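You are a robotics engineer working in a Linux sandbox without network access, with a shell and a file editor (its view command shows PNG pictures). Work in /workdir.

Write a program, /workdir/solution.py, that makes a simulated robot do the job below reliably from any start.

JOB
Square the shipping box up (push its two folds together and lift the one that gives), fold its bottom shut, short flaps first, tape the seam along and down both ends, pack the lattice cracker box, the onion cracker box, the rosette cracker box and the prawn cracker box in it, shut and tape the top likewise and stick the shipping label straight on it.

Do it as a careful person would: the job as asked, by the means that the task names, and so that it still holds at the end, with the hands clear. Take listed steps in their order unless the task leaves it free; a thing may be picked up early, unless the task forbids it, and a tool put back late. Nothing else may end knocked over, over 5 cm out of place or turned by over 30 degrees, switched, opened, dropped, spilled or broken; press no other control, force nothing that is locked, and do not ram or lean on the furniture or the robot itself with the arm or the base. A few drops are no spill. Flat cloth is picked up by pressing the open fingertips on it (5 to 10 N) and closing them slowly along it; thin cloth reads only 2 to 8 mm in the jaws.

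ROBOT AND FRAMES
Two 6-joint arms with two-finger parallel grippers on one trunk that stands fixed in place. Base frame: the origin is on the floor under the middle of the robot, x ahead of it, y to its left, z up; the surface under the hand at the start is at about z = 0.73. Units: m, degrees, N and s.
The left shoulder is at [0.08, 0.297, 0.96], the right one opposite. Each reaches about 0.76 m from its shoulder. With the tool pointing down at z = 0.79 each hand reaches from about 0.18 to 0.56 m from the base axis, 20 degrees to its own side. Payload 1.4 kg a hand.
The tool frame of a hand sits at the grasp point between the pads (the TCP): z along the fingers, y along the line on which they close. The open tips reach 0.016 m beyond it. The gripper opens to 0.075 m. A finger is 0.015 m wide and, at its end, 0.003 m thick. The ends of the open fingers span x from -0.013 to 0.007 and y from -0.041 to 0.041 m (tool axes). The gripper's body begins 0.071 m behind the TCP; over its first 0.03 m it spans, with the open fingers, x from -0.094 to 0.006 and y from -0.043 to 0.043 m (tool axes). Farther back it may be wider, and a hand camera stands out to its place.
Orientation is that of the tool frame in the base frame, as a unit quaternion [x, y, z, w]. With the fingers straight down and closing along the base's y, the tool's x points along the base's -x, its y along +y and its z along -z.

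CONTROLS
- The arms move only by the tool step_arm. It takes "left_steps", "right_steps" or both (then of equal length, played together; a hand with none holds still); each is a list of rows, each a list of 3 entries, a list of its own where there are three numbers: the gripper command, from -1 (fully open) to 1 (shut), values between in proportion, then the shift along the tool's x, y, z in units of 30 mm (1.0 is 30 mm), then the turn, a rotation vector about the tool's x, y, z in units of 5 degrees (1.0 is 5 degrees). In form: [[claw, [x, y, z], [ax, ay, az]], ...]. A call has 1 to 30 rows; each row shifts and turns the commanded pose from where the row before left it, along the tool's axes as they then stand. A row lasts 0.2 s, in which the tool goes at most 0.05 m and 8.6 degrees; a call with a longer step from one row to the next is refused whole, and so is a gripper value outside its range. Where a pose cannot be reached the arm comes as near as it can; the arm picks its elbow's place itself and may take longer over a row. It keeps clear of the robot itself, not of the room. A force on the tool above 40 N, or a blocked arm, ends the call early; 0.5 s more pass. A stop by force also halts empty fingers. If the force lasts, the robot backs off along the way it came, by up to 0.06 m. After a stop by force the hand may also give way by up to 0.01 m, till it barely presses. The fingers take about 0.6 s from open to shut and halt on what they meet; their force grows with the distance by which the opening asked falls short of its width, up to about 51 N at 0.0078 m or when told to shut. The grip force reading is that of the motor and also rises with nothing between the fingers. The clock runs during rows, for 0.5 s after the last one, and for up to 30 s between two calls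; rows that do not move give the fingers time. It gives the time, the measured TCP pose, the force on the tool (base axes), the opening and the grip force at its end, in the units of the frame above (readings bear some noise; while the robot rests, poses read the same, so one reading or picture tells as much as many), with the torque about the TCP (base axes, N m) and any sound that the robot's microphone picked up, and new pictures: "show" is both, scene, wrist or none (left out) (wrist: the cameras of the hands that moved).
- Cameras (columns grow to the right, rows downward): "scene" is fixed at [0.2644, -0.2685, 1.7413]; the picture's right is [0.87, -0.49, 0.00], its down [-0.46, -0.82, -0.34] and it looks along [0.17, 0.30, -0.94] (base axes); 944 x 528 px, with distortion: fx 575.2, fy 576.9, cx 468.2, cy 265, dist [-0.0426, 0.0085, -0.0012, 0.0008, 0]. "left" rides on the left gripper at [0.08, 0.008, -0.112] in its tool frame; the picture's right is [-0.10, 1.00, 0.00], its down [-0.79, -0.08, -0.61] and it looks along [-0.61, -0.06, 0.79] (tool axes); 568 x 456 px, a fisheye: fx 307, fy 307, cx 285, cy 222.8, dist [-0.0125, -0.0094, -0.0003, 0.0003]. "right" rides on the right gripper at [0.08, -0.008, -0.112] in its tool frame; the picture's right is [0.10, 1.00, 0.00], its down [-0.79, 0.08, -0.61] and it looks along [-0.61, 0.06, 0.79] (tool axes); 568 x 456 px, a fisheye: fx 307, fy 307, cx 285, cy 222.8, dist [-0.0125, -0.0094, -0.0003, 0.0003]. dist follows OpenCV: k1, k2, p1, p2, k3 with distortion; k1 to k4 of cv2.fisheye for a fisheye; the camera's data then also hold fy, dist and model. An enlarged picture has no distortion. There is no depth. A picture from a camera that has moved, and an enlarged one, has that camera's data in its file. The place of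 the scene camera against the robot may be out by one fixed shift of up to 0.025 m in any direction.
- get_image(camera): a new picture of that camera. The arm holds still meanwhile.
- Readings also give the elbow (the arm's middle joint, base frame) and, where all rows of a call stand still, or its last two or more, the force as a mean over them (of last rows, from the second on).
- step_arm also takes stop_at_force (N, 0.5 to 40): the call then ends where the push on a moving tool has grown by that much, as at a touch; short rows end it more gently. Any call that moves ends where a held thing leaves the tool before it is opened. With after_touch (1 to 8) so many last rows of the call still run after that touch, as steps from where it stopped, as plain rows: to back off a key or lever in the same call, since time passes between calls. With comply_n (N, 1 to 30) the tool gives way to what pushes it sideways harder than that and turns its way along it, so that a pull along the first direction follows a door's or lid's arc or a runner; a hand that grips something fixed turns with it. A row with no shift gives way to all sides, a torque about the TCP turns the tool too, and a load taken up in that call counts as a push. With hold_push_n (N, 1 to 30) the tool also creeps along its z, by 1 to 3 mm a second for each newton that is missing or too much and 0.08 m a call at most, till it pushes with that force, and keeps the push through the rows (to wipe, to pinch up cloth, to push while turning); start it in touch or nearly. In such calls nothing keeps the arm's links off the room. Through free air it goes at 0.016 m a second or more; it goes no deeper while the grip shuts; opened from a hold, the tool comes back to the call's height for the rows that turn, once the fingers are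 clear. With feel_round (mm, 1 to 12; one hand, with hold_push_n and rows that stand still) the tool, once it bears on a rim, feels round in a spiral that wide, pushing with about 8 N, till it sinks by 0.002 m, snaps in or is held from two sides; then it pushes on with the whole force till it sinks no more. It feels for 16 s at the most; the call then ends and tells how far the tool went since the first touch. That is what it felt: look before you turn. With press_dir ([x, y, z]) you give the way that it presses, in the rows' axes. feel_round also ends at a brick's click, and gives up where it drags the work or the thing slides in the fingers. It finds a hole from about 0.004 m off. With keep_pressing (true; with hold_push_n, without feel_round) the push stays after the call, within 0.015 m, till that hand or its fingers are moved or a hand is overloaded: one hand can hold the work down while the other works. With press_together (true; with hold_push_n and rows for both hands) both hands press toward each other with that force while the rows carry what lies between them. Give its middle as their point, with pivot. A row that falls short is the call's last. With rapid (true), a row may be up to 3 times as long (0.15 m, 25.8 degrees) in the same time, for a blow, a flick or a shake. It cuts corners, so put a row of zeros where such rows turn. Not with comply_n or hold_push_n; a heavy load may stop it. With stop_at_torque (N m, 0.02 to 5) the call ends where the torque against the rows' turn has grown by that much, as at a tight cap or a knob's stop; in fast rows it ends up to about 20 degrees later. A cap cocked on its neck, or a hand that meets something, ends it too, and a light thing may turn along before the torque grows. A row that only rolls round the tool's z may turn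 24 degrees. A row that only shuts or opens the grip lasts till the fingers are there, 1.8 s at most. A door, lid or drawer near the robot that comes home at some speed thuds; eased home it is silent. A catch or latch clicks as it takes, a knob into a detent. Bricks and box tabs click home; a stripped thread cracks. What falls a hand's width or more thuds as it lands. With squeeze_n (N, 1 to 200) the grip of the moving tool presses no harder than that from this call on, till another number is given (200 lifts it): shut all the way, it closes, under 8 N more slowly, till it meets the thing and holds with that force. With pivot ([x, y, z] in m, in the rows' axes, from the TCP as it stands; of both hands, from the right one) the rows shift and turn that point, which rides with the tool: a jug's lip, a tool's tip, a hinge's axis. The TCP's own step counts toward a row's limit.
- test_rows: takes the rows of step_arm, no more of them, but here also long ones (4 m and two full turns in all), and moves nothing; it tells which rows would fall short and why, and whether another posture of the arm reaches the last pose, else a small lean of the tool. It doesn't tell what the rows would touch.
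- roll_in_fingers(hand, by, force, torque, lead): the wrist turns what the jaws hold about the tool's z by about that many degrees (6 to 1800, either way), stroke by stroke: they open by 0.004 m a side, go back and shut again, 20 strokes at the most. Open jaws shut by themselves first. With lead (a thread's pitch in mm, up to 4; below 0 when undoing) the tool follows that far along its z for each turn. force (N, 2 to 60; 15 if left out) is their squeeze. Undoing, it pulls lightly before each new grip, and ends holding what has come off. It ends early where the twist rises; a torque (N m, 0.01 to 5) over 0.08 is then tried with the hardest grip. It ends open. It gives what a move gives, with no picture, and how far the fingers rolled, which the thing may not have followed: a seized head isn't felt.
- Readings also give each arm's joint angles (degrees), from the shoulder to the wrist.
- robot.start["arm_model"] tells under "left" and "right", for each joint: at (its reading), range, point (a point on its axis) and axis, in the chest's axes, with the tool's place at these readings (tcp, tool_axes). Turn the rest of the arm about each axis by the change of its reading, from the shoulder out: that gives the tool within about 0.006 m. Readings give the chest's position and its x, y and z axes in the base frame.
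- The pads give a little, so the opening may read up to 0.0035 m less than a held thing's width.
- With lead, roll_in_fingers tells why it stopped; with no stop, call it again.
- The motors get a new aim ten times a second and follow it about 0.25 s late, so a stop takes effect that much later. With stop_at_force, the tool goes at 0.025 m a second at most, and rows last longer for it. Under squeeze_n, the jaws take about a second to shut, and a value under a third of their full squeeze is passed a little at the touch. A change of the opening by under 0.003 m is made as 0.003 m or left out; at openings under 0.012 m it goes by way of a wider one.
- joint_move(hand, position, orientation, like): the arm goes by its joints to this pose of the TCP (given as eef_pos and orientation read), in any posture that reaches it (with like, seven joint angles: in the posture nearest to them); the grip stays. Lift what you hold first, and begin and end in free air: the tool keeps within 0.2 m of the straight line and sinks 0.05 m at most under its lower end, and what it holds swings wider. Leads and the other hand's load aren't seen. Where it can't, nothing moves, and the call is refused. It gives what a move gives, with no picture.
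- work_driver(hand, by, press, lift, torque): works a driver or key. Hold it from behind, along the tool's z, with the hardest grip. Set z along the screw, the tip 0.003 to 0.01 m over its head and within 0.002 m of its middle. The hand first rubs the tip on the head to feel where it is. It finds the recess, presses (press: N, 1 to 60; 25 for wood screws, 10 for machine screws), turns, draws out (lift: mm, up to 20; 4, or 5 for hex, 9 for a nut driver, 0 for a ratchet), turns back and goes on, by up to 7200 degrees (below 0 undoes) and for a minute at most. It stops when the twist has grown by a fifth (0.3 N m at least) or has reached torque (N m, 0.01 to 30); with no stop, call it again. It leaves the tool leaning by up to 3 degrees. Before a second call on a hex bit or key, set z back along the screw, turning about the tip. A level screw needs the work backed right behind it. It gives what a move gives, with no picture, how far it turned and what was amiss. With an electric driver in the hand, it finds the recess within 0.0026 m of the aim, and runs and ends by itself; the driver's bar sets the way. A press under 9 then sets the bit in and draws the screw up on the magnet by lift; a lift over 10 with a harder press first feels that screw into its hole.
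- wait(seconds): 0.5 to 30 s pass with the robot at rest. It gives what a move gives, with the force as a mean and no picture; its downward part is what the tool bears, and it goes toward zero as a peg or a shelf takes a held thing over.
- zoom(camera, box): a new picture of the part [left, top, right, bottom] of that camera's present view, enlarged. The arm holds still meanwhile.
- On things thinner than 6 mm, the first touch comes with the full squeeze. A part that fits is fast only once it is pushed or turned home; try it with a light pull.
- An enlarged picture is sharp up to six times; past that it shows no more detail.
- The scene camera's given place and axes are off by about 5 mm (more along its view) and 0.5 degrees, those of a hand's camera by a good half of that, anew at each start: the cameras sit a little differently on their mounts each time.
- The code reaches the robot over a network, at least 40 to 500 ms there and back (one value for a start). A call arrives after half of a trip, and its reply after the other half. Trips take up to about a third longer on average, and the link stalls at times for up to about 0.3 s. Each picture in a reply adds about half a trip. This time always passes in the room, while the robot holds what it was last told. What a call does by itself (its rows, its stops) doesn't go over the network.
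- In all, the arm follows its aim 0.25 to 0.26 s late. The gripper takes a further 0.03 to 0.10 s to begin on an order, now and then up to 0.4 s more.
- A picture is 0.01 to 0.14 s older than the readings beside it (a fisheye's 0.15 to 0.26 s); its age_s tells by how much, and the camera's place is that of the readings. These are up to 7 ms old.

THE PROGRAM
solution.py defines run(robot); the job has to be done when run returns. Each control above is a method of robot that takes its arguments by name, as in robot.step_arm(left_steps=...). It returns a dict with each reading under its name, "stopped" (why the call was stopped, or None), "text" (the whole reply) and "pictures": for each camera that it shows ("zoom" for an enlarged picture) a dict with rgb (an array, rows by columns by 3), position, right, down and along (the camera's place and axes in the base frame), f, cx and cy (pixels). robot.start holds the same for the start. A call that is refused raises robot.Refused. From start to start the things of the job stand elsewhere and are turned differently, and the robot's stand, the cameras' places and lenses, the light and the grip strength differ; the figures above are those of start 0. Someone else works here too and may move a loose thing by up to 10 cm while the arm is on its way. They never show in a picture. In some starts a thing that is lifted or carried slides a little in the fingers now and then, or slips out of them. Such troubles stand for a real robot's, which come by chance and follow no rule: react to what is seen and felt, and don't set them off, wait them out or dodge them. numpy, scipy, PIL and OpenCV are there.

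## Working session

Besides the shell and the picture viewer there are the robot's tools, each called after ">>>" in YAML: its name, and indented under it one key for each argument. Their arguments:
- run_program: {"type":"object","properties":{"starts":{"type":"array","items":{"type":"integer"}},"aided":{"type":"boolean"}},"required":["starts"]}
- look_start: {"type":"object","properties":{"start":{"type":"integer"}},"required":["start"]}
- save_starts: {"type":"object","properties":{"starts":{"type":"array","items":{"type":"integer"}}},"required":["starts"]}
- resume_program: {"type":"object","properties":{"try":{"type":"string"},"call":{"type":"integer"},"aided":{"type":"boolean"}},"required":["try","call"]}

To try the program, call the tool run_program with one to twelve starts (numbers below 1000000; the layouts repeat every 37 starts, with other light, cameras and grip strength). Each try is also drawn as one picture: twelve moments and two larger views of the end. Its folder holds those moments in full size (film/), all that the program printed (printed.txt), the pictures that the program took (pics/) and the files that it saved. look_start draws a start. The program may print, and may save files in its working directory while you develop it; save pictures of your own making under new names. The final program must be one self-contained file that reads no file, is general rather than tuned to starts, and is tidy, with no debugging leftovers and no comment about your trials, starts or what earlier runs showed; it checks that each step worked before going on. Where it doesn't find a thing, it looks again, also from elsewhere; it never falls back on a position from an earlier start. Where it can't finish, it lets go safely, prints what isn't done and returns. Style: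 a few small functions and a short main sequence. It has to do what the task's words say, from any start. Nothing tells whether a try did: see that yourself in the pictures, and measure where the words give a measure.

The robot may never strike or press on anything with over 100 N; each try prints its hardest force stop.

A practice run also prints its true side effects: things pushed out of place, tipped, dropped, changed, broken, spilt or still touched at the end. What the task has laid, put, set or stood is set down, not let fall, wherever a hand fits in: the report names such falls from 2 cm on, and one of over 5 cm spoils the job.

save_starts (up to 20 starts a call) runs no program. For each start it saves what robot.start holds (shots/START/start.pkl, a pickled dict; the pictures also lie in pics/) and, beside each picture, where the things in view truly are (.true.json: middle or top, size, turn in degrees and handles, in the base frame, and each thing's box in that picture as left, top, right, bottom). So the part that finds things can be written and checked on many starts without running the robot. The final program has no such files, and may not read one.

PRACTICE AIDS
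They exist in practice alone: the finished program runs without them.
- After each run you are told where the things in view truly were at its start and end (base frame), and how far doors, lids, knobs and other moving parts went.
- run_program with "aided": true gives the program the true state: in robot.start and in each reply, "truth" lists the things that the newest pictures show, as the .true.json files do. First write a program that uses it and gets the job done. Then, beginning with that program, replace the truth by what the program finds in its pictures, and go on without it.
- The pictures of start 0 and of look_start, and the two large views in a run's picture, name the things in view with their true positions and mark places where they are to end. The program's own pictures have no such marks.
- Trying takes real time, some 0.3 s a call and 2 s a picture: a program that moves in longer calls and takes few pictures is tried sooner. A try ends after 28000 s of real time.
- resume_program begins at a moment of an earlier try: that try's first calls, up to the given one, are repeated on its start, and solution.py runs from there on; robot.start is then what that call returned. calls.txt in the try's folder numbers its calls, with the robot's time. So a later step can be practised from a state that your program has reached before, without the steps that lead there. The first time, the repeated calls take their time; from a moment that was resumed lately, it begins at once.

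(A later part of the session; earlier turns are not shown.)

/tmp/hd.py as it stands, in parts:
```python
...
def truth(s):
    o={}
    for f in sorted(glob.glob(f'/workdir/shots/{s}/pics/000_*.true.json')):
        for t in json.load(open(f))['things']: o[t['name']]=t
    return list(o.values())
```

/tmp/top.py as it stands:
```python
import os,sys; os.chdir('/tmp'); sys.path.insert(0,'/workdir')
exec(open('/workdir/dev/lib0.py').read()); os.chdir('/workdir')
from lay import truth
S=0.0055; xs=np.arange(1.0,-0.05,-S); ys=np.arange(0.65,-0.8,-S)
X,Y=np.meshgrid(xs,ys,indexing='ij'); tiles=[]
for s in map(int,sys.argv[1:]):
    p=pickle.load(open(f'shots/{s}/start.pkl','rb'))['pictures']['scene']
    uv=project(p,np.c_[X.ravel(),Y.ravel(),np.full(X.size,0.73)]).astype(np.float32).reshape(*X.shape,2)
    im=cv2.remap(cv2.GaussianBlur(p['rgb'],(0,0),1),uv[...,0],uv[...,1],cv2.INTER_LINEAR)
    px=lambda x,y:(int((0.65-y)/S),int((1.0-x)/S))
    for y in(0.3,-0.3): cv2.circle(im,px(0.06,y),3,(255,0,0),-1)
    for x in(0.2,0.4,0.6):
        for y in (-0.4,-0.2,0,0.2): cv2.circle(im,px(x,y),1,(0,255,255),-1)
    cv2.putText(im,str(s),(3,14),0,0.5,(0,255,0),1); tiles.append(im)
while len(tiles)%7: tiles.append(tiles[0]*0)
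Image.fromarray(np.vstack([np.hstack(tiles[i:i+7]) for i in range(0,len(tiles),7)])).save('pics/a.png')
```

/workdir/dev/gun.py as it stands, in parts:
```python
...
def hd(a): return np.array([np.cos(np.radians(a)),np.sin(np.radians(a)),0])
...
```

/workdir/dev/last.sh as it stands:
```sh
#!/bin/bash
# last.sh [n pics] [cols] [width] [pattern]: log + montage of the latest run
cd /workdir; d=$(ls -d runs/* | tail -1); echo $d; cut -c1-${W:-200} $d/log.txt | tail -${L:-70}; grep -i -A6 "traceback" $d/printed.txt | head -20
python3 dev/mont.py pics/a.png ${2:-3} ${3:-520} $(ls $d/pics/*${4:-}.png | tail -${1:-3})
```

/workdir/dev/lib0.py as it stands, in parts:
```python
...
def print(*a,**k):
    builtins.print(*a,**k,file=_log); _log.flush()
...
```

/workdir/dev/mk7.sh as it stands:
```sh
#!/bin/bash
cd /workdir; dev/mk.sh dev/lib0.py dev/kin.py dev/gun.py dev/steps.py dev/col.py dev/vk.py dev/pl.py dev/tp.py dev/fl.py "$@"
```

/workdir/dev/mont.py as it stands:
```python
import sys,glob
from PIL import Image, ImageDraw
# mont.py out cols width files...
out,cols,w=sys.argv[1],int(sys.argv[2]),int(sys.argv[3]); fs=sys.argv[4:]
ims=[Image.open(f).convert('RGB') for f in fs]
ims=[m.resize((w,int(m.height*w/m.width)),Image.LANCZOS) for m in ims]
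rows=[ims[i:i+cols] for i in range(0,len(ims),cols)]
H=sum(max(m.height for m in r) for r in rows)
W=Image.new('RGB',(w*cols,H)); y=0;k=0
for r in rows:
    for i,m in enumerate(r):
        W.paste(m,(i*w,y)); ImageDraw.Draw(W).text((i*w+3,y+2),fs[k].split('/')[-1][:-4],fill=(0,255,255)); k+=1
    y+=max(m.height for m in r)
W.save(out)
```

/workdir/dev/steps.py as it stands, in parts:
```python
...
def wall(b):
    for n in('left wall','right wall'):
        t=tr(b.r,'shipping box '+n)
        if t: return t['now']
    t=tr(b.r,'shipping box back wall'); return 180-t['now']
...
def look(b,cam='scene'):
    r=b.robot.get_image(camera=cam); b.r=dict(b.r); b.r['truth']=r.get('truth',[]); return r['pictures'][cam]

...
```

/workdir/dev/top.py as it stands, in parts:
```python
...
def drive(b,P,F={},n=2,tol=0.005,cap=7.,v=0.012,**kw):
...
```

```bash
cd /workdir; cat dev/fl.py dev/e33.py dev/e34.py dev/pk.py dev/top.py dev/e37.py; cat runs/080_start25/log.txt | cut -c1-220 | tail -40
```

```text
def clamp_pose(h,lam,psi):
    e=np.array([0,-SIDE[h],0]); d=rot([0,1,0],psi)@[0,0,-1.]; l=np.radians(lam)
    return tip(-0.082*e,frame(np.sin(l)*e+np.cos(l)*d,np.sin(l)*d-np.cos(l)*e),(-0.013,0,0.016))
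PAR=[(l,p) for l in(50,56,62) for p in range(0,360,10)]
CL={h:np.array([clamp_pose(h,*p) for p in PAR]) for h in SIDE}
def clamp_search(h,Ms):
    Ms=np.array(Ms); T=Ms[:,None]@CL[h][None]; m=vmargin(h,T,-8*SIDE[h]*Ms[:,None,:3,1]); C,r=vspheres(h,T,0.0)
    m=np.minimum(m,((C[...,2]-r).min(-1)-0.77)*1000).min(0); i=m.argmax(); print(h,round(m[i]),PAR[i]); return T[:,i]
def tumble(b,M0,M1,F=8,roll=25):
    A=M0@pose([-0.072,0,-0.01],np.eye(3)); E=M1@pose([-0.01,0,0.072],rot([0,1,0],roll))
    K=lambda s,z: pose(np.r_[lerp(A,E,s)[:2,3],z],lerp(A,E,s)[:3,:3])
    Ms=[A,K(0.2,0.9),K(0.5,0.95),K(1,0.965),E]; W={h:clamp_search(h,Ms) for h in SIDE}
    P=lambda k,o=0: {h:sh(W[h][k],o*SIDE[h]*Ms[k][:3,1]) for h in SIDE}
    jgo(b,**P(0,0.04),gl=1,gr=1); servo(b,**P(0,0.015),n=2)
    d={h:b.cmd[h][:3,3]-P(0,0.015)[h][:3,3] for h in SIDE}
    def mv(ks,f,dz=0):
        b.go(**{h:[push(h,sh(W[h][k],d[h]+dz*Z),-f*SIDE[h]*Ms[k][:3,1]) for k in ks] for h in SIDE},v=0.015,w=5,show='scene'); k=ks[-1]; n=Ms[k][:3,1]
        for h in SIDE:
            e=W[h][k][:3,3]-b.T(h)[:3,3]; d[h]+=0.6*(e-(e@n)*n)
        s=boxstate(b.r); t=tr(b.r,'shipping box front bottom flap') or tr(b.r,'shipping box back bottom flap'); print(err(b,P(k)),s[:s.find('wall')],b.r.get('heard',''),t and t['axis'])
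    for k in range(4): mv([k],F)
    mv([4],F,-0.012); mv([4],0); b.go(**P(4,0.04),v=0.015,show='scene'); print(boxstate(b.r))
def stand_by_flap(b,h,U1,U2):
    G=anchor_pose(up(np.eye(4),0.05),h,along=0.06); T=U1@G; A=sh(T,-0.06*T[:3,2])
    transit(b,h,A,solid(U1)+clutter(b.r),**{'g'+h[0]:-0.5}); servo(b,**{h:T},n=2); b.go(**{'g'+h[0]:1},hold=4,show='scene'); print('w',b.r[h+'_grip_width'],boxstate(b.r))
    Us=[up(U1,.035)]+[up(lerp(U1,U2,s),0.03+0.035*np.sin(np.pi*s)) for s in(.25,.5,.75,1)]+[up(U2,-0.003)]
    for U in Us:
        b.go(**{h:pushes(h,U@G,[(1.2*Z,U[:3,3])])},v=0.015,w=5,show='scene'); print(err(b,{h:U@G}),boxstate(b.r),b.r.get('heard',''))
def run(robot):
    global PAR,CL
    b=Bot(robot,'062_start25'); jgo(b,left=pose([0.3,0.2,1.0],down(-20,40)),right=pose([0.3,-0.42,0.98],down(20,30)))
    PAR=[(l,p) for l in(64,) for p in range(0,360,10)]; CL={h:np.array([clamp_pose(h,*p) for p in PAR]) for h in SIDE}
    M0=bframe((0.505,-0.149),-36,0.861); M1=bframe((0.49,-0.08),-20,0.842); F=12
    A=M0@pose([-0.065,0,-0.012],np.eye(3)); E=M1@pose([-0.01,0,0.065],rot([0,1,0],20))
    K=lambda s,z: pose(np.r_[lerp(A,E,s)[:2,3],z],lerp(A,E,s)[:3,:3])
    Ms=[A,K(0.05,0.87),K(0.15,0.89),K(0.3,0.91),K(0.5,0.93),K(0.75,0.95),K(1,0.96),K(1,0.93),E]; W={h:clamp_search(h,Ms) for h in SIDE}
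    P=lambda k,o=0: {h:sh(W[h][k],o*SIDE[h]*Ms[k][:3,1]) for h in SIDE}
    jgo(b,**P(0,0.04),gl=1,gr=1); servo(b,**P(0,0.015),n=2)
    d={h:b.cmd[h][:3,3]-P(0,0.015)[h][:3,3] for h in SIDE}
    def mv(k,f,dz=0):
        b.go(**{h:push(h,sh(W[h][k],d[h]+dz*Z),-f*SIDE[h]*Ms[k][:3,1]) for h in SIDE},v=0.015,w=5,show='scene'); n=Ms[k][:3,1]
        for h in SIDE:
            e=W[h][k][:3,3]-b.T(h)[:3,3]; d[h]+=0.6*(e-(e@n)*n)
        s=boxstate(b.r); t=tr(b.r,'shipping box front bottom flap') or tr(b.r,'shipping box back bottom flap')
        print(k,[((b.T(h)[:3,3]-W[h][k][:3,3])@Ms[k][:3,:3]*1000).round() for h in SIDE],[np.degrees(Rot.from_matrix(W[h][k][:3,:3].T@b.T(h)[:3,:3]).as_rotvec()).round() for h in SIDE],s[:s.find('wall')],b.r.get('heard',''),t and t['axis'])
        if k in(0,2): zoomat(b,Ms[k][:3,3],0.15)
        return b.T('left')[:3,3]@n-b.T('right')[:3,3]@n
    mv(0,3); w=mv(0,F)
    for k in range(1,9):
        if mv(k,F)<w-0.03: return
    mv(8,F,-0.012); mv(8,0); b.go(**P(8,0.04),v=0.015,show='scene'); print(boxstate(b.r))
def run(robot):
    b=Bot(robot,'068_start25'); U=bframe((0.487,-0.077),-27,0.844)@pose([0,0,0],rot([0,1,0],-90))
    transit(b,'left',pose([0.3,0.25,1.0],down(-20,40)),solid(U)+clutter(b.r))
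    stand_by_flap(b,'right',U,bframe((0.47,-0.05),-80,0.786))
import itertools
def shell(U):
    I=np.eye(3)
    return [(U@pose([s*0.1105,0,0.04],I),np.array([0.002,0.08,0.092])) for s in(1,-1)]+[(U@pose([0,s*0.0805,0.04],I),np.array([0.11,0.002,0.094])) for s in(1,-1)]
def slot(U,a,c,z,pitch,lean):
    """tool pose for a cracker whose middle is at a, c, z of the box"""
    return U@pose([a,c,z],rot([1,0,0],lean))@pose([0.018,0,0.003],down(0,pitch))
def upright(b):
    look(b); t=tr(b.r,'shipping box inside')
    if t: return bframe(t['top'],(t['yaw']+150)%180-150,0.786)
    t=tr(b.r,'shipping box'); y=(t['yaw']+150)%180-150; return bframe(np.array(t['centre'])+0.082*hd(y+90),y,0.786)
GP=list(itertools.product((0,180),(42,36,48),(0,-12,12),(0,-10,10)))
def pick(b,name,U):
    look(b); t=tr(b.r,name); K=bframe(t['centre'],t['yaw'],0.749); obs=clutter(b.r,[name])+solid(U); h='left'
    T=K@np.array([pose(rot(Z,f)@[0.018,0,0.005],rot(Z,f+y)@rot([1,0,0],r)@down(0,p)) for f,p,r,y in GP]); pen=np.array([(abs(p-42)/8+abs(r)/4+abs(y)/3) for f,p,r,y in GP])
    C,r=vspheres(h,T,0.075); g=np.min([vboxgap(C,r,*x).min(-1) for x in obs],0)*1000
    i=(np.minimum(np.minimum(vik(h,T)[1],15),g)-pen).argmax(); T=T[i]; print(name,GP[i],g[i].round(),vik(h,T)[1].round())
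    transit(b,h,up(T,0.06),obs+clutter(b.r),gl=-1); servo(b,left=up(T,0.05),n=2,show='left'); servo(b,left=T,n=2,tol=0.004)
    b.go(gl=1,hold=4,squeeze_n=25); print('w',b.r['left_grip_width'],err(b,dict(left=T)),tr(b.r,name))
    b.go(left=up(T,0.07),v=0.02,show='wrist')
    return clutter(b.r,[name])
def place(b,U,c,z,obs,name):
    S=lambda z,c=c*0.8,ln=np.sign(c)*8: slot(U,0.052,c,z,47,ln)
    transit(b,'left',S(0.175),obs+solid(U),held=np.array([[0.015,0,-0.01,0.05]])); servo(b,left=S(0.17),n=2,show='left'); look(b)
    for k in np.arange(0.13,z+0.02,-0.04): servo(b,left=S(k),n=1); print('  ',round(k,3),err(b,dict(left=S(k))),b.r['left_contact_force'])
    servo(b,left=S(z+0.012,c),n=2); track(b,left=S(z-0.003,c,np.sign(c)*5),v=0.01,show='both'); print('  down',err(b,dict(left=S(z,c))),b.r['left_contact_force'],b.r['left_grip_width'])
    b.go(gl=gap2grip(0.064),hold=3); servo(b,left=S(z+0.05,c*0.9),n=1); track(b,left=S(0.1)); track(b,left=S(0.17),show='scene')
    t=tr(b.r,name); V=upright(b); print('  box',V[:3,3],head(V),t and (((t['centre']-V[:3,3])@V[:3,:3]).round(3),t['yaw'],t['tilt']),b.r.get('heard',''))
    return V
def place(b,U,side,z0,obs,name):
    S=lambda a,c,z,ln=0: slot(U,a,side*c,z,43,side*ln)
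    transit(b,'left',S(0.045,0,0.178),obs+solid(U),held=np.array([[0.015,0,-0.01,0.05]])); servo(b,left=S(0.045,0,0.175),n=2); look(b)
    if b.r['left_grip_width']<0.04: print('LOST',tr(b.r,name)); return U
    servo(b,left=S(0.045,0,0.135),n=2); servo(b,left=S(0.058,0,0.13),n=2,tol=0.003)
    track(b,left=S(0.058,0.02,z0+0.075,8),v=0.015); servo(b,left=S(0.058,0.046,z0+0.05,10),n=2); print('  side',err(b,dict(left=S(0.058,0.046,z0+0.05,10))),b.r['left_contact_force'])
    servo(b,left=S(0.058,0.044,z0+0.012,8),n=2); track(b,left=S(0.058,0.042,z0-0.003,6),v=0.01,show='both'); print('  down',err(b,dict(left=S(0.058,0.042,z0))),b.r['left_contact_force'],b.r['left_grip_width'])
    b.go(gl=gap2grip(0.063),hold=3); track(b,left=S(0.058,0.042,z0+0.04,8),v=0.015); track(b,left=S(0.055,0.02,0.09)); track(b,left=S(0.05,0.01,0.175),show='scene')
    t=tr(b.r,name); V=upright(b); print('  box',V[:3,3],head(V),t and (((t['centre']-V[:3,3])@V[:3,:3]).round(3),t['yaw'],t['tilt']),b.r.get('heard',''))
    return V
def rep5(b,tag,hs=('left','right')):
    s=boxstate(b.r).replace('None','-'); import re
    print(f'{tag} t={b.r["time"]:.0f}',' '.join(f'{h[0]}F{np.round(b.r[h+"_contact_force"]).astype(int)}' for h in hs),re.sub(r'(?<=\d)\.\d(?=[,\] ])','',s[s.find('yaw'):s.find(' bot')]+s[s.find(' top'):]),s[4:s.find('yaw')],b.r.get('heard',''))
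rep4=rep5
def swing(B,h,ph,psi=54,along=0.06):
    Hn=B@pose([0,-0.082,0.004],np.eye(3)); return Hn@pose([0,0,0],rot([1,0,0],-ph))@np.linalg.inv(Hn)@anchor_pose(B,h,psi=psi,along=along)
def take(b,h,T,obs):
    transit(b,h,sh(T,-0.05*T[:3,2]),obs,**{'g'+h[0]:-0.5}); servo(b,**{h:T},n=2); b.go(**{'g'+h[0]:1},hold=4,squeeze_n=200); print('w',b.r[h+'_grip_width'])
def leave(b,h):
    b.go(**{'g'+h[0]:-0.4},hold=2); T=b.T(h); b.go(**{h:[sh(T,-0.06*T[:3,2]),sh(T,-0.08*T[:3,2]+0.035*Z)]})
def fold_top(b,U,to):
    B=up(U,0.047); take(b,'right',anchor_pose(B,'right',along=0.07),solid(U)); B=up(to,0.047); A=anchor_pose(B,'right',along=0.07)
    b.go(right=up(A,0.005),v=0.015); servo(b,right=A,n=2); U=upright(b); B=up(U,0.047); A=b.T('right'); print(U[:3,3],head(U))
    transit(b,'left',sh(two_pose(B,'left',0),-0.06*B[:3,0]),solid(U)+clutter(b.r)); fold_short(b,B,'left',A,top=166)
    U=upright(b); B=up(U,0.047); A=swing(B,'left',0); take(b,'left',A,solid(U)); leave(b,'right'); e=-B[:3,0]
    S=lambda ph: short_pose(B,'right',ph,np.interp(ph,[0,40,90],[0.062,0.065,0.058]),off=np.interp(ph,[0,60],[0,0.022]),fw=4,ln=np.interp(ph,[0,60,90],[30,40,45]))
    transit(b,'right',sh(S(0),-0.04*e),solid(U),gr=gap2grip(0.04))
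    for ph in(0,15,30,45,60,80,95):
        P=dict(right=S(ph),left=A); servo(b,cap=12,n=2,**P,show='scene' if ph in(45,95) else None)
        if ph in(45,95): rep5(b,f'{ph} {err(b,P)}')
    for ph in(15,30,44):
        P=dict(right=S(95),left=swing(B,'left',ph)); servo(b,cap=12,n=2,**P,show='scene' if ph in(44,) else None)
    rep5(b,f'swing {ph} {err(b,P)}')
    b.go(right=[S(80),S(50),sh(S(30),-0.05*e+0.01*Z)],left=[swing(B,'left',p) for p in(42,35,20)],v=0.015,show='scene'); rep5(b,'off')
    leave(b,'left'); U=upright(b); rep5(b,'free'); return up(U,0.047)
def squeeze_long(b,B):
    a,c=B[:3,0],B[:3,1]; S=lambda ph: long_poses(B,ph); L=S(-20)['left']; R=S(0)['right']; U=up(B,-0.047)
    transit(b,'left',sh(L,-0.03*a+0.05*Z),solid(U),gl=1); transit(b,'right',sh(R,-0.04*c),solid(U),gr=-1)
    b.go(left=L,right=sh(R,-0.025*c),show='scene'); rep4(b,'ready')
    for ph in(0,15,28,40,52,64,78,94):
        P=S(ph); k=servo(b,cap=14,n=3,**P,show='scene' if ph in(40,94) else None); rep4(b,f'{ph} {k} {err(b,P)}'); assert ph<40 or tr(b.r,'shipping box front top flap')['now']>20
    P=[S(70),S(45),S(20)]
    b.go(**{h:[p[h] for p in P]+[up(P[-1][h],0.04)] for h in SIDE},v=0.015,show='scene'); rep4(b,'rest')
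def swing(B,side,ph,psi=52,along=0.06):
    Hn=B@pose([0,side*0.082,0.004],np.eye(3)); return Hn@pose([0,0,0],rot([1,0,0],side*ph))@np.linalg.inv(Hn)@anchor_pose(B,'left',side,psi=psi,along=along)
def fold_top(b,U,to):
    B=up(U,0.047); take(b,'right',anchor_pose(B,'right',along=0.07),solid(U)); B=up(to,0.047); A=anchor_pose(B,'right',along=0.07)
    b.go(right=up(A,0.005),v=0.015); servo(b,right=A,n=2); U=upright(b); B=up(U,0.047); A=b.T('right'); print(U[:3,3],head(U))
    transit(b,'left',sh(two_pose(B,'left',0),-0.06*B[:3,0]),solid(U)+clutter(b.r)); fold_short(b,B,'left',A,top=166)
    U=upright(b); B=up(U,0.047); A=swing(B,1,0); take(b,'left',A,solid(U)); leave(b,'right'); e=-B[:3,0]
    S=lambda ph: short_pose(B,'right',ph,np.interp(ph,[0,40,60,95],[0.062,0.067,0.065,0.052]),off=0,fw=0,ln=np.interp(ph,[0,60,90],[30,40,48]))
    transit(b,'right',sh(S(0),-0.04*e),solid(U),gr=1)
    for ph in(0,15,30,45,60,80,97):
        P=dict(right=S(ph),left=A); servo(b,cap=12,n=2,**P,show='scene' if ph in(45,97) else None)
        if ph in(45,97): rep5(b,f'{ph} {err(b,P)}')
    for side,top in((1,48),(-1,44)):
        if side<0: take(b,'left',swing(B,-1,0),solid(U))
        for ph in(15,30,top):
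            P=dict(right=S(97),left=swing(B,side,ph)); servo(b,cap=12,n=2,**P,show='scene' if ph==top else None)
        rep5(b,f'swing {ph} {err(b,P)}'); b.go(left=swing(B,side,0.58*top-6),v=0.015); leave(b,'left')
    b.go(right=[S(80),S(50),sh(S(30),-0.05*e+0.01*Z)],v=0.015)
    U=upright(b); rep5(b,'free'); return up(U,0.047)
def take(b,h,T,obs):
    transit(b,h,sh(T,-0.07*T[:3,2]+0.03*Z),obs,**{'g'+h[0]:-0.6}); servo(b,**{h:sh(T,-0.045*T[:3,2]+0.012*Z)},n=1,show='scene'); servo(b,**{h:T},n=2,show='scene'); rep5(b,'take '+err(b,{h:T})); b.go(**{'g'+h[0]:1},hold=4,squeeze_n=200); assert b.r[h+'_grip_width']>0.001
def swing(B,ph): return B@pose([0,0.082,0.004],rot([1,0,0],ph))@pose([-0.092,0,0.058],down(0,74))
def fold_top(b,U,to):
    B=up(U,0.047); take(b,'right',anchor_pose(B,'right',along=0.07),solid(U)); B=up(to,0.047); A=anchor_pose(B,'right',along=0.07)
    b.go(right=up(A,0.005),v=0.015); servo(b,right=A,n=2); U=upright(b); B=up(U,0.047); A=b.T('right'); print(U[:3,3],head(U))
    transit(b,'left',sh(two_pose(B,'left',0),-0.06*B[:3,0]),solid(U)+clutter(b.r)); fold_short(b,B,'left',A,top=166)
    U=upright(b); B=up(U,0.047); A=swing(B,0); take(b,'left',A,solid(U)); leave(b,'right'); e=-B[:3,0]
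    S=lambda ph: short_pose(B,'right',ph,np.interp(ph,[0,40,60,95],[0.062,0.067,0.065,0.054]),off=np.interp(ph,[45,80],[0,-0.02]),fw=0,ln=np.interp(ph,[0,60,90],[30,40,48]))
    transit(b,'right',sh(S(0),-0.04*e),solid(U),gr=1)
    for ph in(0,15,30,45,60,80,97):
        P=dict(right=S(ph),left=A); servo(b,cap=12,n=2,**P,show='scene' if ph in(45,97) else None)
    rep5(b,f'{ph} {err(b,P)}')
    for ph in(20,40,60):
        P=dict(right=S(97),left=swing(B,ph)); servo(b,cap=12,n=2,**P)
    b.go(right=[S(80),S(50),sh(S(30),-0.05*e+0.01*Z)],v=0.015,show='scene'); rep5(b,'captured'); return B
def close_long(b,B,to,frame_of):
    transit(b,'right',pose([0.3,-0.36,0.98],down(20,30)),solid(up(B,-0.047)))
    for s in(0.33,0.67,1): servo(b,left=swing(lerp(B,to,s),58),n=2)
    B=frame_of(b); rep5(b,f'turned {B[:3,3]} {head(B)}'); a,c=B[:3,0],B[:3,1]; I=np.interp; A=b.T('left'); B1=A@np.linalg.inv(swing(np.eye(4),58))
    N=lambda ph: flap_tip(B,[0,1,0],0.082,ph,I(ph,[0,45,90],[0.062,0.065,0.055]),np.array([I(ph,[50,85],[0,0.04]),0,0.004]),down(90,I(ph,[0,60],[22,40])),(I(ph,[30,90],[-0.013,0.007]),0,0.016))
    transit(b,'right',sh(N(0),-0.035*c),solid(up(B,-0.047)),gr=gap2grip(0.06))
    for n,f in((0,58),(15,58),(30,58),(42,45),(56,28),(72,28),(88,28)):
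        P=dict(right=N(n),left=swing(B1,f)); t=np.radians(n); F=5*min(1,n/15)*(np.cos(t)*c-np.sin(t)*Z)
        drive(b,P,dict(right=F,left=-F*[1,1,0]*0.8)); look(b)
        rep5(b,f'near {n} {err(b,P)}'); assert n<30 or (tr(b.r,'shipping box front top flap') or dict(now=90))['now']>n-20
    R=Hyb('right',(0.007,0,0.016)); b.go(right=R.cmd(N(90),-11*Z)); R.update(b); b.go(right=R.cmd(N(90),-11*Z)); leave(b,'left'); B=frame_of(b); rep5(b,'pinned')
    def K(ph,w):
        t=np.radians(ph); r=I(ph,[30,90],[0.064,0.06]); return tip(at(B,-0.055,0.082-r*np.sin(t)-w/2,0.006+r*np.cos(t)),B[:3,:3]@down(0,45),(0.003,0,0.016))
    transit(b,'left',up(K(15,0.06),0.045),solid(up(B,-0.047)),gl=gap2grip(0.06))
    for ph,w in((15,0.06),(32,0.06),(48,0.05),(64,0.044),(80,0.044)):
        P=dict(left=K(ph,w)); servo(b,cap=8,n=2,**P,gl=gap2grip(w),show='scene' if ph in(48,80) else None)
        if ph in(48,80): rep5(b,f'far {ph} {err(b,P)}')
    L=Hyb('left',(0.007,0,0.016))
    for k in range(2): b.go(left=L.cmd(K(88,0.044),-12*Z)); L.update(b,0.5)
    T=b.T('right'); b.go(right=[T,up(T,0.03),sh(T,0.07*Z-0.06*c)],v=0.02,show='scene'); rep5(b,f'held {L.e}')
    assert all((tr(b.r,f'shipping box {n} top flap') or dict(now=90))['now']>70 for n in('front','back'))

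FF={h:np.zeros(6) for h in SIDE}
def ffq(h,T,F):
    return np.degrees(jac(h,ik(h,T)[0])[:3].T@F/KP)
def drive(b,P,F={},n=2,tol=0.005,cap=7.,v=0.012,**kw):
    for k in range(n):
        C={}
        for h,T in P.items():
            d=ik(h,b.cmd[h])[0]-ik(h,b.T(h))[0]-FF[h]; f=np.linalg.lstsq(jac(h,ik(h,T)[0])[:3].T,np.radians(d)*KP,rcond=None)[0]
            FF[h]=ffq(h,T,F.get(h,np.zeros(3))); C[h]=fk(h,ik(h,T)[0]+FF[h]+d*min(1,cap/np.linalg.norm(f)))
        b.go(**C,v=v,**kw)
        if max(np.linalg.norm(b.T(h)[:3,3]-T[:3,3]) for h,T in P.items())<tol: break
H2=pose([0.04,0,-0.004],down(180,-10))
def topframe(b):
    look(b); t=tr(b.r,'shipping box')
    if not t: return up(upright(b),0.047)
    y=(t['yaw']+120)%180-120; return bframe(np.array(t['centre'])+0.082*hd(y+90),y,0.833)
def run(robot):
    b=Bot(robot,'070_start25'); leave(b,'right'); U=upright(b); transit(b,'left',pose([0.3,0.25,1.0],down(-20,40)),solid(U))
    B=fold_top(b,U,bframe((0.45,-0.08),-83,0.786)); close_long(b,B,bframe((0.47,-0.12),-40,0.833),topframe)
    G2=gunpose(0.44,-0.54,45); jgo(b,right=pose([0.3,-0.4,0.98],down(20,30))); grab(b,G2,H2); b.go(right=guncmd(up(G2,0.15),H2),v=0.012)
    B=topframe(b); rep5(b,'tape'); tape(b,B,H2)
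    jgo(b,left=pose([0.33,0.15,0.95],down(-45,45)),right=guncmd(gunat(at(B,0.1,-0.1,0.08),-B[:3,0],0),H2),w=4); jgo(b,right=guncmd(up(G2,0.15),H2),w=4); setdown(b,G2,H2); zoomat(b,at(B,0,0,0),0.15)
    zoomat(b,[0.665,0.283,0.805],0.09)
take r[1 0 0] t=466 lF[1 0 0] rF[1 0 0] yaw 101 tilt 90 wall 87 top [-0, 0, -1, -0] [0.393, -0.062, 0.782]  
[ 0.447 -0.079  0.786] -83.0
ff l[0 1 8] r[ 5 -3 -3] t=496 lF[-1 -2  1] rF[2 2 0] yaw 97 tilt 90 wall 87 top [-0, 170, -2, -0] [0.374, -0.09, 0.783]  
back t=500 lF[ 2 -1  1] rF[0 0 0] yaw 97 tilt 89 wall 87 top [-0, 94, -1, -0] [0.372, -0.091, 0.782]  
take l[ 1 -1 -2] t=511 lF[1 1 0] rF[0 0 0] yaw 97 tilt 89 wall 87 top [-0, 93, -1, -0] [0.371, -0.091, 0.782]  
97 r[-6  2 -1] l[-2 -3  0] t=539 lF[-4  0  0] rF[0 1 4] yaw 97 tilt 89 wall 87 top [90, 91, -1, -4] [0.369, -0.093, 0.783]  
captured t=551 lF[1 0 3] rF[-3  1 -1] yaw 97 tilt 89 wall 87 top [86, 91, -1, 57] [0.373, -0.088, 0.782]  
turned [ 0.4747 -0.1192  0.833 ] -40.0 t=562 lF[-1  1  2] rF[ 2 -1  1] yaw 140 tilt 89 wall 87 top [86, 91, -1, 57] [0.422, -0.182, 0.783]  
near 0 r[0 2 0] l[0 0 0] t=568 lF[-1  0  2] rF[-1 -2  0] yaw 140 tilt 89 wall 87 top [86, 91, 0, 57] [0.422, -0.182, 0.783]  
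near 15 r[5 4 0] l[ 0  0 -1] t=571 lF[2 1 1] rF[-1 -2  1] yaw 142 tilt 91 wall 87 top [86, 91, 8, 58] [0.426, -0.178, 0.785]  
near 30 r[-7 -5 -6] l[ 0  2 -1] t=574 lF[2 3 2] rF[-1 -3  1] yaw 142 tilt 91 wall 87 top [86, 91, 9, 59] [0.427, -0.175, 0.785]  
```

```bash
cd /workdir
python3 - <<'EOF'
s=open('dev/top.py').read()
s=s.replace("F=5*min(1,n/15)*(np.cos(t)*c-np.sin(t)*Z)","F=7*min(1,n/15)*(np.cos(t)*c-np.sin(t)*Z)")
s=s.replace("drive(b,P,dict(right=F,left=-F*[1,1,0]*0.8)); look(b)","drive(b,P,dict(right=F,left=-F*[1,1,0]*0.8),n=4,tol=0.004,cap=9); look(b)")
s=s.replace("['now']>n-20","['now']>n-28")
open('dev/top.py','w').write(s)
EOF
dev/mk7.sh dev/pk.py dev/top.py dev/e37.py
```

```text
(no output)
```

>>> resume_program:
  try: "070_start25"
  call: 236
  aided: true

```text
start 25: the program ran to its end; ended at 748 s after 174 calls; force stops 0; side effects: none; picture: runs/081_start25/film.png
truly, at the start (base frame, m): shipping box middle [0.487, -0.078, 0.732], turned -96.0 degrees; lattice cracker box middle [0.438, 0.198, 0.749], turned -59.0 degrees; shipping box inside top [0.443, -0.074, 0.813], turned -96.0 degrees; onion cracker box middle [0.428, 0.38, 0.749], turned -116.0 degrees; rosette cracker box middle [0.608, 0.143, 0.749], turned 148.0 degrees; prawn cracker box middle [0.547, 0.274, 0.749], turned -74.0 degrees; shipping label middle [0.665, 0.283, 0.805], turned -54.0 degrees; shipping box left bottom flap middle [0.403, -0.04, 0.738], turned to 0.0 degrees (shut 90.0, open 0.0); shipping box front bottom flap middle [0.396, -0.069, 0.732], turned to 0.0 degrees (shut 90.0, open 0.0); shipping box back bottom flap middle [0.381, -0.229, 0.741], turned to 0.0 degrees (shut 90.0, open 0.0); shipping box left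 wall middle [0.49, -0.048, 0.738], turned to 2.0 degrees (shut 90.0, open 0.0); shipping box back wall middle [0.472, -0.238, 0.741], turned to 178.0 degrees (shut 90.0, open 0.0); label feeder middle [0.686, 0.298, 0.767], turned -54.0 degrees; shipping box left top flap middle [0.577, -0.057, 0.738], turned to 0.0 degrees (shut 90.0, open 0.0); shipping box front top flap middle [0.578, -0.087, 0.732], turned to 0.0 degrees (shut 90.0, open 0.0); shipping box back top flap middle [0.562, -0.247, 0.741], turned to 0.0 degrees (shut 90.0, open 0.0)
truly, at the end (base frame, m): shipping box middle [0.476, -0.206, 0.782], turned 148.0 degrees; lattice cracker box middle [0.438, 0.198, 0.749], turned -59.0 degrees; onion cracker box middle [0.428, 0.38, 0.749], turned -116.0 degrees; rosette cracker box middle [0.612, 0.147, 0.749], turned 149.0 degrees; prawn cracker box middle [0.547, 0.274, 0.749], turned -74.0 degrees; shipping label middle [0.665, 0.283, 0.805], turned -54.0 degrees; red tape gun middle [0.493, -0.469, 0.759], turned 45.0 degrees; shipping box right wall middle [0.421, -0.076, 0.782], turned to 87.8 degrees (shut 90.0, open 0.0); shipping box right top flap middle [0.457, -0.096, 0.829], turned to 90.9 degrees (shut 90.0, open 0.0); shipping box back top flap middle [0.536, -0.099, 0.833], turned to 89.9 degrees (shut 90.0, open 0.0); shipping box front top flap middle [0.497, -0.172, 0.833], turned to 90.2 degrees (shut 90.0, open 0.0); shipping box back wall middle [0.557, -0.064, 0.782], turned to 92.2 degrees (shut 90.0, open 0.0); shipping box left wall middle [0.611, -0.194, 0.782], turned to 87.8 degrees (shut 90.0, open 0.0); shipping box left top flap middle [0.576, -0.174, 0.829], turned to 89.9 degrees (shut 90.0, open 0.0); shipping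 box left bottom flap middle [0.576, -0.174, 0.735], turned to 89.7 degrees (shut 90.0, open 0.0); label feeder middle [0.686, 0.298, 0.767], turned -54.0 degrees
truly, parts that move: shipping box left bottom flap turns from 90 (shut) to 0 (open) degrees: 0 at the start, 0 to 89.9 on the way, 89.7 at the end; shipping box front bottom flap turns from 90 (shut) to 0 (open) degrees: 0 at the start, 0 to 90.2 on the way, 90 at the end; shipping box back bottom flap turns from 90 (shut) to 0 (open) degrees: 0 at the start, 0 to 89.8 on the way, 89.8 at the end; shipping box left wall turns from 90 (shut) to 0 (open) degrees: 2 at the start, 2 to 88 on the way, 87.8 at the end; shipping box back wall turns from 90 (shut) to 0 (open) degrees: 178 at the start, 92 to 178 on the way, 92.2 at the end; shipping box left top flap turns from 90 (shut) to 0 (open) degrees: 0 at the start, -0.8 to 93.9 on the way, 89.9 at the end; shipping box front top flap turns from 90 (shut) to 0 (open) degrees: 0 at the start, -2.2 to 90.3 on the way, 90.2 at the end; shipping box back top flap turns from 90 (shut) to 0 (open) degrees: 0 at the start, -4.1 to 89.9 on the way, 89.9 at the end
```

```bash
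cd /workdir; L=24 W=1500 dev/last.sh 6 3 520
```

```text
runs/081_start25
take r[ 2 -1  0] t=466 lF[1 0 1] rF[0 0 1] yaw 101 tilt 90 wall 87 top [-0, 0, -1, -0] [0.393, -0.062, 0.782]  
[ 0.447 -0.076  0.786] -83.0
ff l[0 3 7] r[ 4 -1 -1] t=496 lF[-2 -1  2] rF[0 4 1] yaw 97 tilt 90 wall 87 top [-0, 170, -1, -0] [0.372, -0.086, 0.782]  
back t=500 lF[ 3 -2 -1] rF[1 0 1] yaw 98 tilt 89 wall 87 top [-0, 94, -1, -0] [0.372, -0.087, 0.782]  
take l[-1  0 -2] t=511 lF[-2  0  0] rF[0 1 0] yaw 97 tilt 89 wall 87 top [-0, 94, -1, -0] [0.372, -0.087, 0.782]  
97 r[-3 -1 -1] l[-1 -3  1] t=538 lF[-2  0  0] rF[-2  0  4] yaw 99 tilt 89 wall 87 top [91, 91, -1, -4] [0.372, -0.093, 0.783]  
captured t=550 lF[0 0 4] rF[-3  1 -1] yaw 98 tilt 89 wall 87 top [86, 91, -1, 57] [0.372, -0.087, 0.782]  
turned [ 0.4747 -0.1182  0.833 ] -40.0 t=562 lF[-2  2  4] rF[ 2 -1  2] yaw 140 tilt 90 wall 87 top [86, 91, -1, 58] [0.422, -0.181, 0.783]  
near 0 r[0 3 0] l[0 0 0] t=568 lF[0 0 4] rF[-3 -1  0] yaw 141 tilt 90 wall 87 top [86, 91, 0, 58] [0.422, -0.181, 0.783]  
near 15 r[ 1  3 -1] l[-1 -2 -1] t=573 lF[2 1 2] rF[-3 -2  0] yaw 141 tilt 91 wall 87 top [86, 91, 8, 59] [0.423, -0.179, 0.784]  
near 30 r[-1 -2 -3] l[ 2  5 -1] t=578 lF[2 5 2] rF[-2 -3  2] yaw 142 tilt 91 wall 87 top [86, 91, 9, 59] [0.431, -0.172, 0.784]  
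near 42 r[ 0  0 -2] l[ 2  7 -1] t=584 lF[6 3 0] rF[-7 -8  2] yaw 144 tilt 91 wall 88 top [87, 91, 23, 47] [0.436, -0.167, 0.784]  
near 56 r[-1  3 -1] l[ 1  3 -1] t=589 lF[ 4  6 -1] rF[-5 -2  3] yaw 145 tilt 91 wall 88 top [88, 91, 40, 29] [0.437, -0.169, 0.784]  
near 72 r[-2  1 -2] l[1 0 0] t=593 lF[7 2 1] rF[-6  0  6] yaw 144 tilt 89 wall 88 top [88, 91, 59, 28] [0.437, -0.172, 0.782]  
near 88 r[-2  0 -2] l[ 0 -1  0] t=595 lF[6 0 1] rF[-6  1  7] yaw 143 tilt 89 wall 88 top [89, 91, 79, 28] [0.434, -0.173, 0.782]  
pinned t=601 lF[2 0 1] rF[-6  0 17] yaw 143 tilt 90 wall 87 top [90, 91, 90, 33] [0.43, -0.178, 0.782]  
far 48 l[3 1 3] t=613 lF[0 1 2] rF[-7 -2 15] yaw 143 tilt 90 wall 87 top [90, 91, 90, 41] [0.43, -0.178, 0.782]  
far 80 l[12 -3 16] t=619 lF[2 0 6] rF[-7 -1 15] yaw 143 tilt 90 wall 87 top [90, 91, 90, 63] [0.43, -0.177, 0.782]  
held [-0.0016 -0.0084 -0.0012] t=624 lF[-1  4 13] rF[2 0 0] yaw 143 tilt 90 wall 87 top [90, 91, 90, 86] [0.431, -0.177, 0.782]  
grab 0.0219 r[-1 -1 -2]
tape t=645 lF[ 0  4 13] rF[ 0 -1 -5] yaw 143 tilt 90 wall 87 top [90, 91, 90, 86] [0.431, -0.178, 0.782]  
85,25>[ 86 -57  22]; 85,8>[ 88 -58   5]; 100,30>[100 -41  34]; 150,20>[150   0  26]; 140,-58>[144   3 -49]; 140,-58>[139   0 -59]; 122,-58>[114  -2 -68]rip; 122,-30>[113   0 -40]rip, snap, rip; 122,-10>[113  -1 -18]rip; 129,-10>[128   3  -2]; 129,24>[125   0  16]; 95,20>[97 -3 18]; 95,12>[99 -2 12]rip; 70,12>[88  5 11]; 40,12>[44  3 10]rip; 15,12>[16  3  9]rip; -15,12>[-20  -3   7]rip; -45,12>[-51  -2   6]rip; -75,12>[-78   0   4]rip; [-0.0043  0.0009 -0.0006]
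-90,12>[-90   1   4]rip; -100,12>[-101    0    5]; -110,12>[-109   -1    5]rip; -120,12>[-124    0    3]; -130,12>[-138   -8  -17]; -146,-14>[-147    1  -14]; -134,-14>[-128    0   -9]rip; -128,-38>[-117    4  -29]; -117,-60>[-101    2  -58]; -101,-60>[-86   6 -60]snap; -140,-50>[-138    0  -55]; -145,50>[-142    1   45]; 
```

View /workdir/pics/a.png

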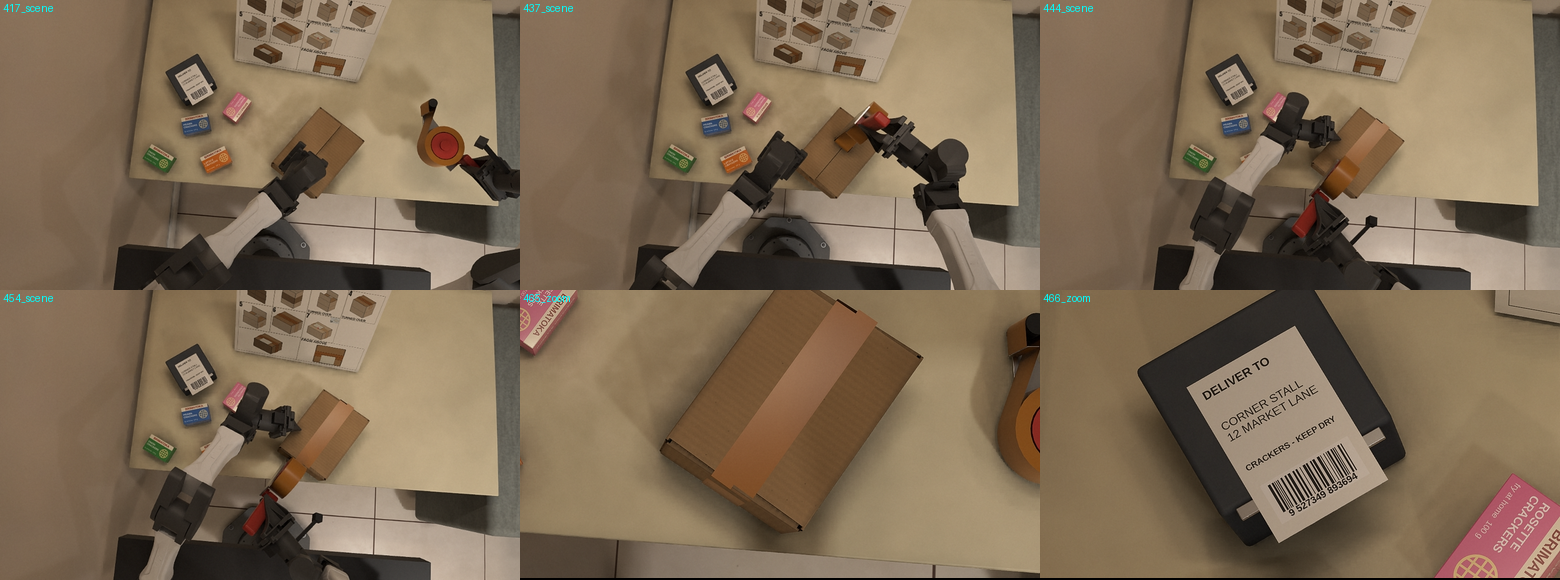

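```bash
cd /workdir; ls runs/081_start25/film | tail -5; python3 -c "
from PIL import Image
import glob
for f in sorted(glob.glob('runs/081_start25/film/*'))[-3:]: print(f,Image.open(f).size)
print(Image.open('runs/081_start25/film.png').size)"; cat runs/081_start25/printed.txt | tail -5
```

```text
07_593s.png
08_614s.png
09_624s.png
10_685s.png
11_748s.png
runs/081_start25/film/09_624s.png (640, 400)
runs/081_start25/film/10_685s.png (640, 400)
runs/081_start25/film/11_748s.png (640, 400)
(1280, 1000)
```

View /workdir/runs/081_start25/film.png

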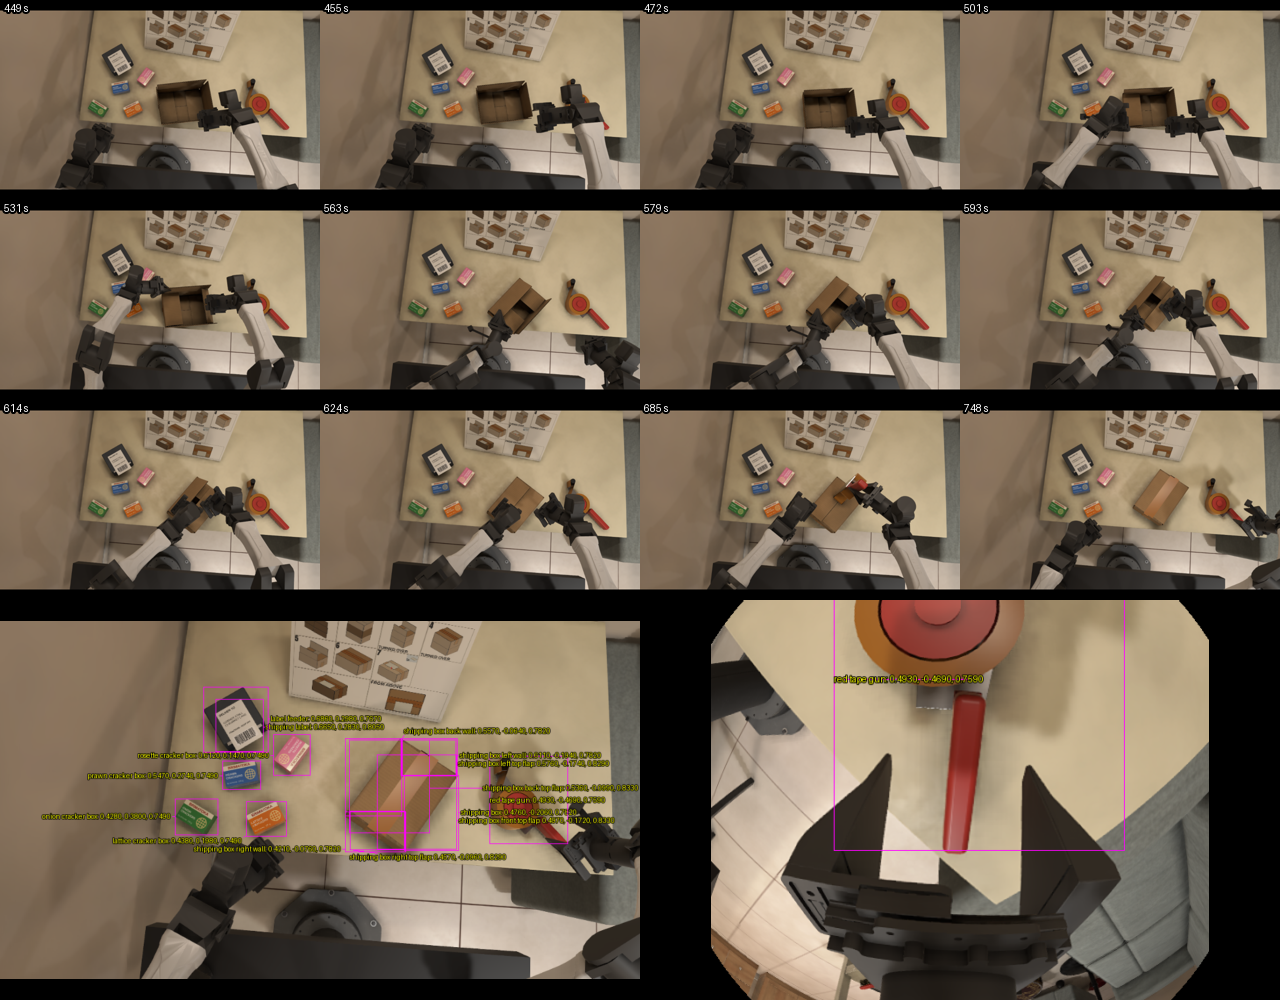

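```bash
cd /workdir
cat /tmp/hd.py; tail -2 runs/081_start25/calls.txt | cut -c1-200; cat > /tmp/t20.py <<'EOF'
exec(open('/tmp/hd.py').read())
for s in range(37):
    T=truth(s); l=[t for t in T if t['name']=='shipping label']; f=[t for t in T if t['name']=='label feeder']
    if l and f:
        l,f=l[0],f[0]; d=np.array(l['centre'])-f['centre']; a=np.degrees(np.arctan2(-d[1],-d[0])); e=np.array(l['centre'])-0.057*hd(a)
        if s==0: builtins.print(l,f)
        v=e[:2]-[0.06,0.3]; w=e[:2]-[0.06,-0.3]
        builtins.print(s,e.round(2)[:2],'dir',round(a),'L r %.2f rel %d'%(np.hypot(*v),a-np.degrees(np.arctan2(v[1],v[0]))),'R r %.2f rel %d'%(np.hypot(*w),a-np.degrees(np.arctan2(w[1],w[0]))),end=' | ' if s%2==0 else '\n')
    else: builtins.print(s,'missing',bool(l),bool(f))
EOF
python3 /tmp/t20.py
```

```text
import os,sys; os.chdir('/tmp')
exec(''.join(open('/workdir/dev/'+f).read()+'\n' for f in('lib0.py','kin.py','gun.py','steps.py','col.py','vk.py','pl.py')))
print=builtins.print
def mg(h,T): return round(ik(h,T)[1])
import glob,itertools
def truth(s):
    o={}
    for f in sorted(glob.glob(f'/workdir/shots/{s}/pics/000_*.true.json')):
        for t in json.load(open(f))['things']: o[t['name']]=t
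    return list(o.values())
409 746.6 s zoom
410 747.2 s zoom
{'name': 'shipping label', 'centre': [0.525, 0.212, 0.805], 'size': [0.076, 0.114, 0.0], 'yaw': -90.0, 'tilt': 0, 'foot_top_z': [0.804, 0.806], 'box': [423, 125, 497, 182]} {'name': 'label feeder', 'centre': [0.551, 0.212, 0.767], 'size': [0.12, 0.118, 0.075], 'yaw': -90.0, 'tilt': 0, 'foot_top_z': [0.73, 0.805], 'box': [431, 111, 514, 201]}
0 [0.47 0.21] dir 0 L r 0.42 rel 12 R r 0.65 rel -51 | 1 [0.46 0.15] dir 2 L r 0.42 rel 22 R r 0.60 rel -46
2 [0.57 0.16] dir 0 L r 0.53 rel 15 R r 0.69 rel -42 | 3 [0.59 0.26] dir -18 L r 0.53 rel -13 R r 0.77 rel -64
4 [0.6  0.12] dir 25 L r 0.57 rel 43 R r 0.68 rel -13 | 5 [0.62 0.19] dir 25 L r 0.57 rel 35 R r 0.75 rel -16
6 [ 0.52 -0.08] dir -40 L r 0.60 rel 0 R r 0.51 rel -65 | 7 [0.5  0.21] dir -11 L r 0.44 rel 0 R r 0.67 rel -61
8 [0.56 0.16] dir 0 L r 0.52 rel 15 R r 0.68 rel -42 | 9 missing True False
10 [0.51 0.05] dir 23 L r 0.51 rel 51 R r 0.57 rel -15 | 11 [0.55 0.19] dir 9 L r 0.50 rel 21 R r 0.69 rel -36
12 [0.59 0.12] dir 2 L r 0.56 rel 21 R r 0.67 rel -36 | 13 [0.57 0.16] dir 0 L r 0.53 rel 15 R r 0.69 rel -42
14 [0.6  0.14] dir -9 L r 0.57 rel 7 R r 0.70 rel -47 | 15 [0.59 0.25] dir -21 L r 0.53 rel -15 R r 0.76 rel -66
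16 [0.51 0.19] dir -4 L r 0.46 rel 9 R r 0.67 rel -51 | 17 [0.57 0.16] dir 0 L r 0.53 rel 15 R r 0.69 rel -42
18 missing True False
19 [0.44 0.18] dir 20 L r 0.40 rel 36 R r 0.62 rel -32
20 [0.52 0.16] dir 0 L r 0.48 rel 16 R r 0.65 rel -45 | 21 missing True False
22 missing True False
23 [ 0.59 -0.07] dir -45 L r 0.65 rel -9 R r 0.57 rel -68
24 missing True False
25 [0.62 0.25] dir 36 L r 0.56 rel 40 R r 0.78 rel -9
26 [0.52 0.16] dir 0 L r 0.48 rel 16 R r 0.65 rel -45 | 27 [0.54 0.13] dir 11 L r 0.51 rel 31 R r 0.64 rel -30
28 missing True False
29 missing True False
30 [0.62 0.13] dir 20 L r 0.58 rel 36 R r 0.71 rel -18 | 31 [ 0.51 -0.06] dir -39 L r 0.58 rel 0 R r 0.51 rel -66
32 [0.52 0.21] dir 0 L r 0.47 rel 10 R r 0.69 rel -48 | 33 [0.55 0.3 ] dir 2 L r 0.49 rel 1 R r 0.78 rel -49
34 missing True False
35 [0.56 0.1 ] dir 4 L r 0.54 rel 26 R r 0.64 rel -33
36 missing True False
```

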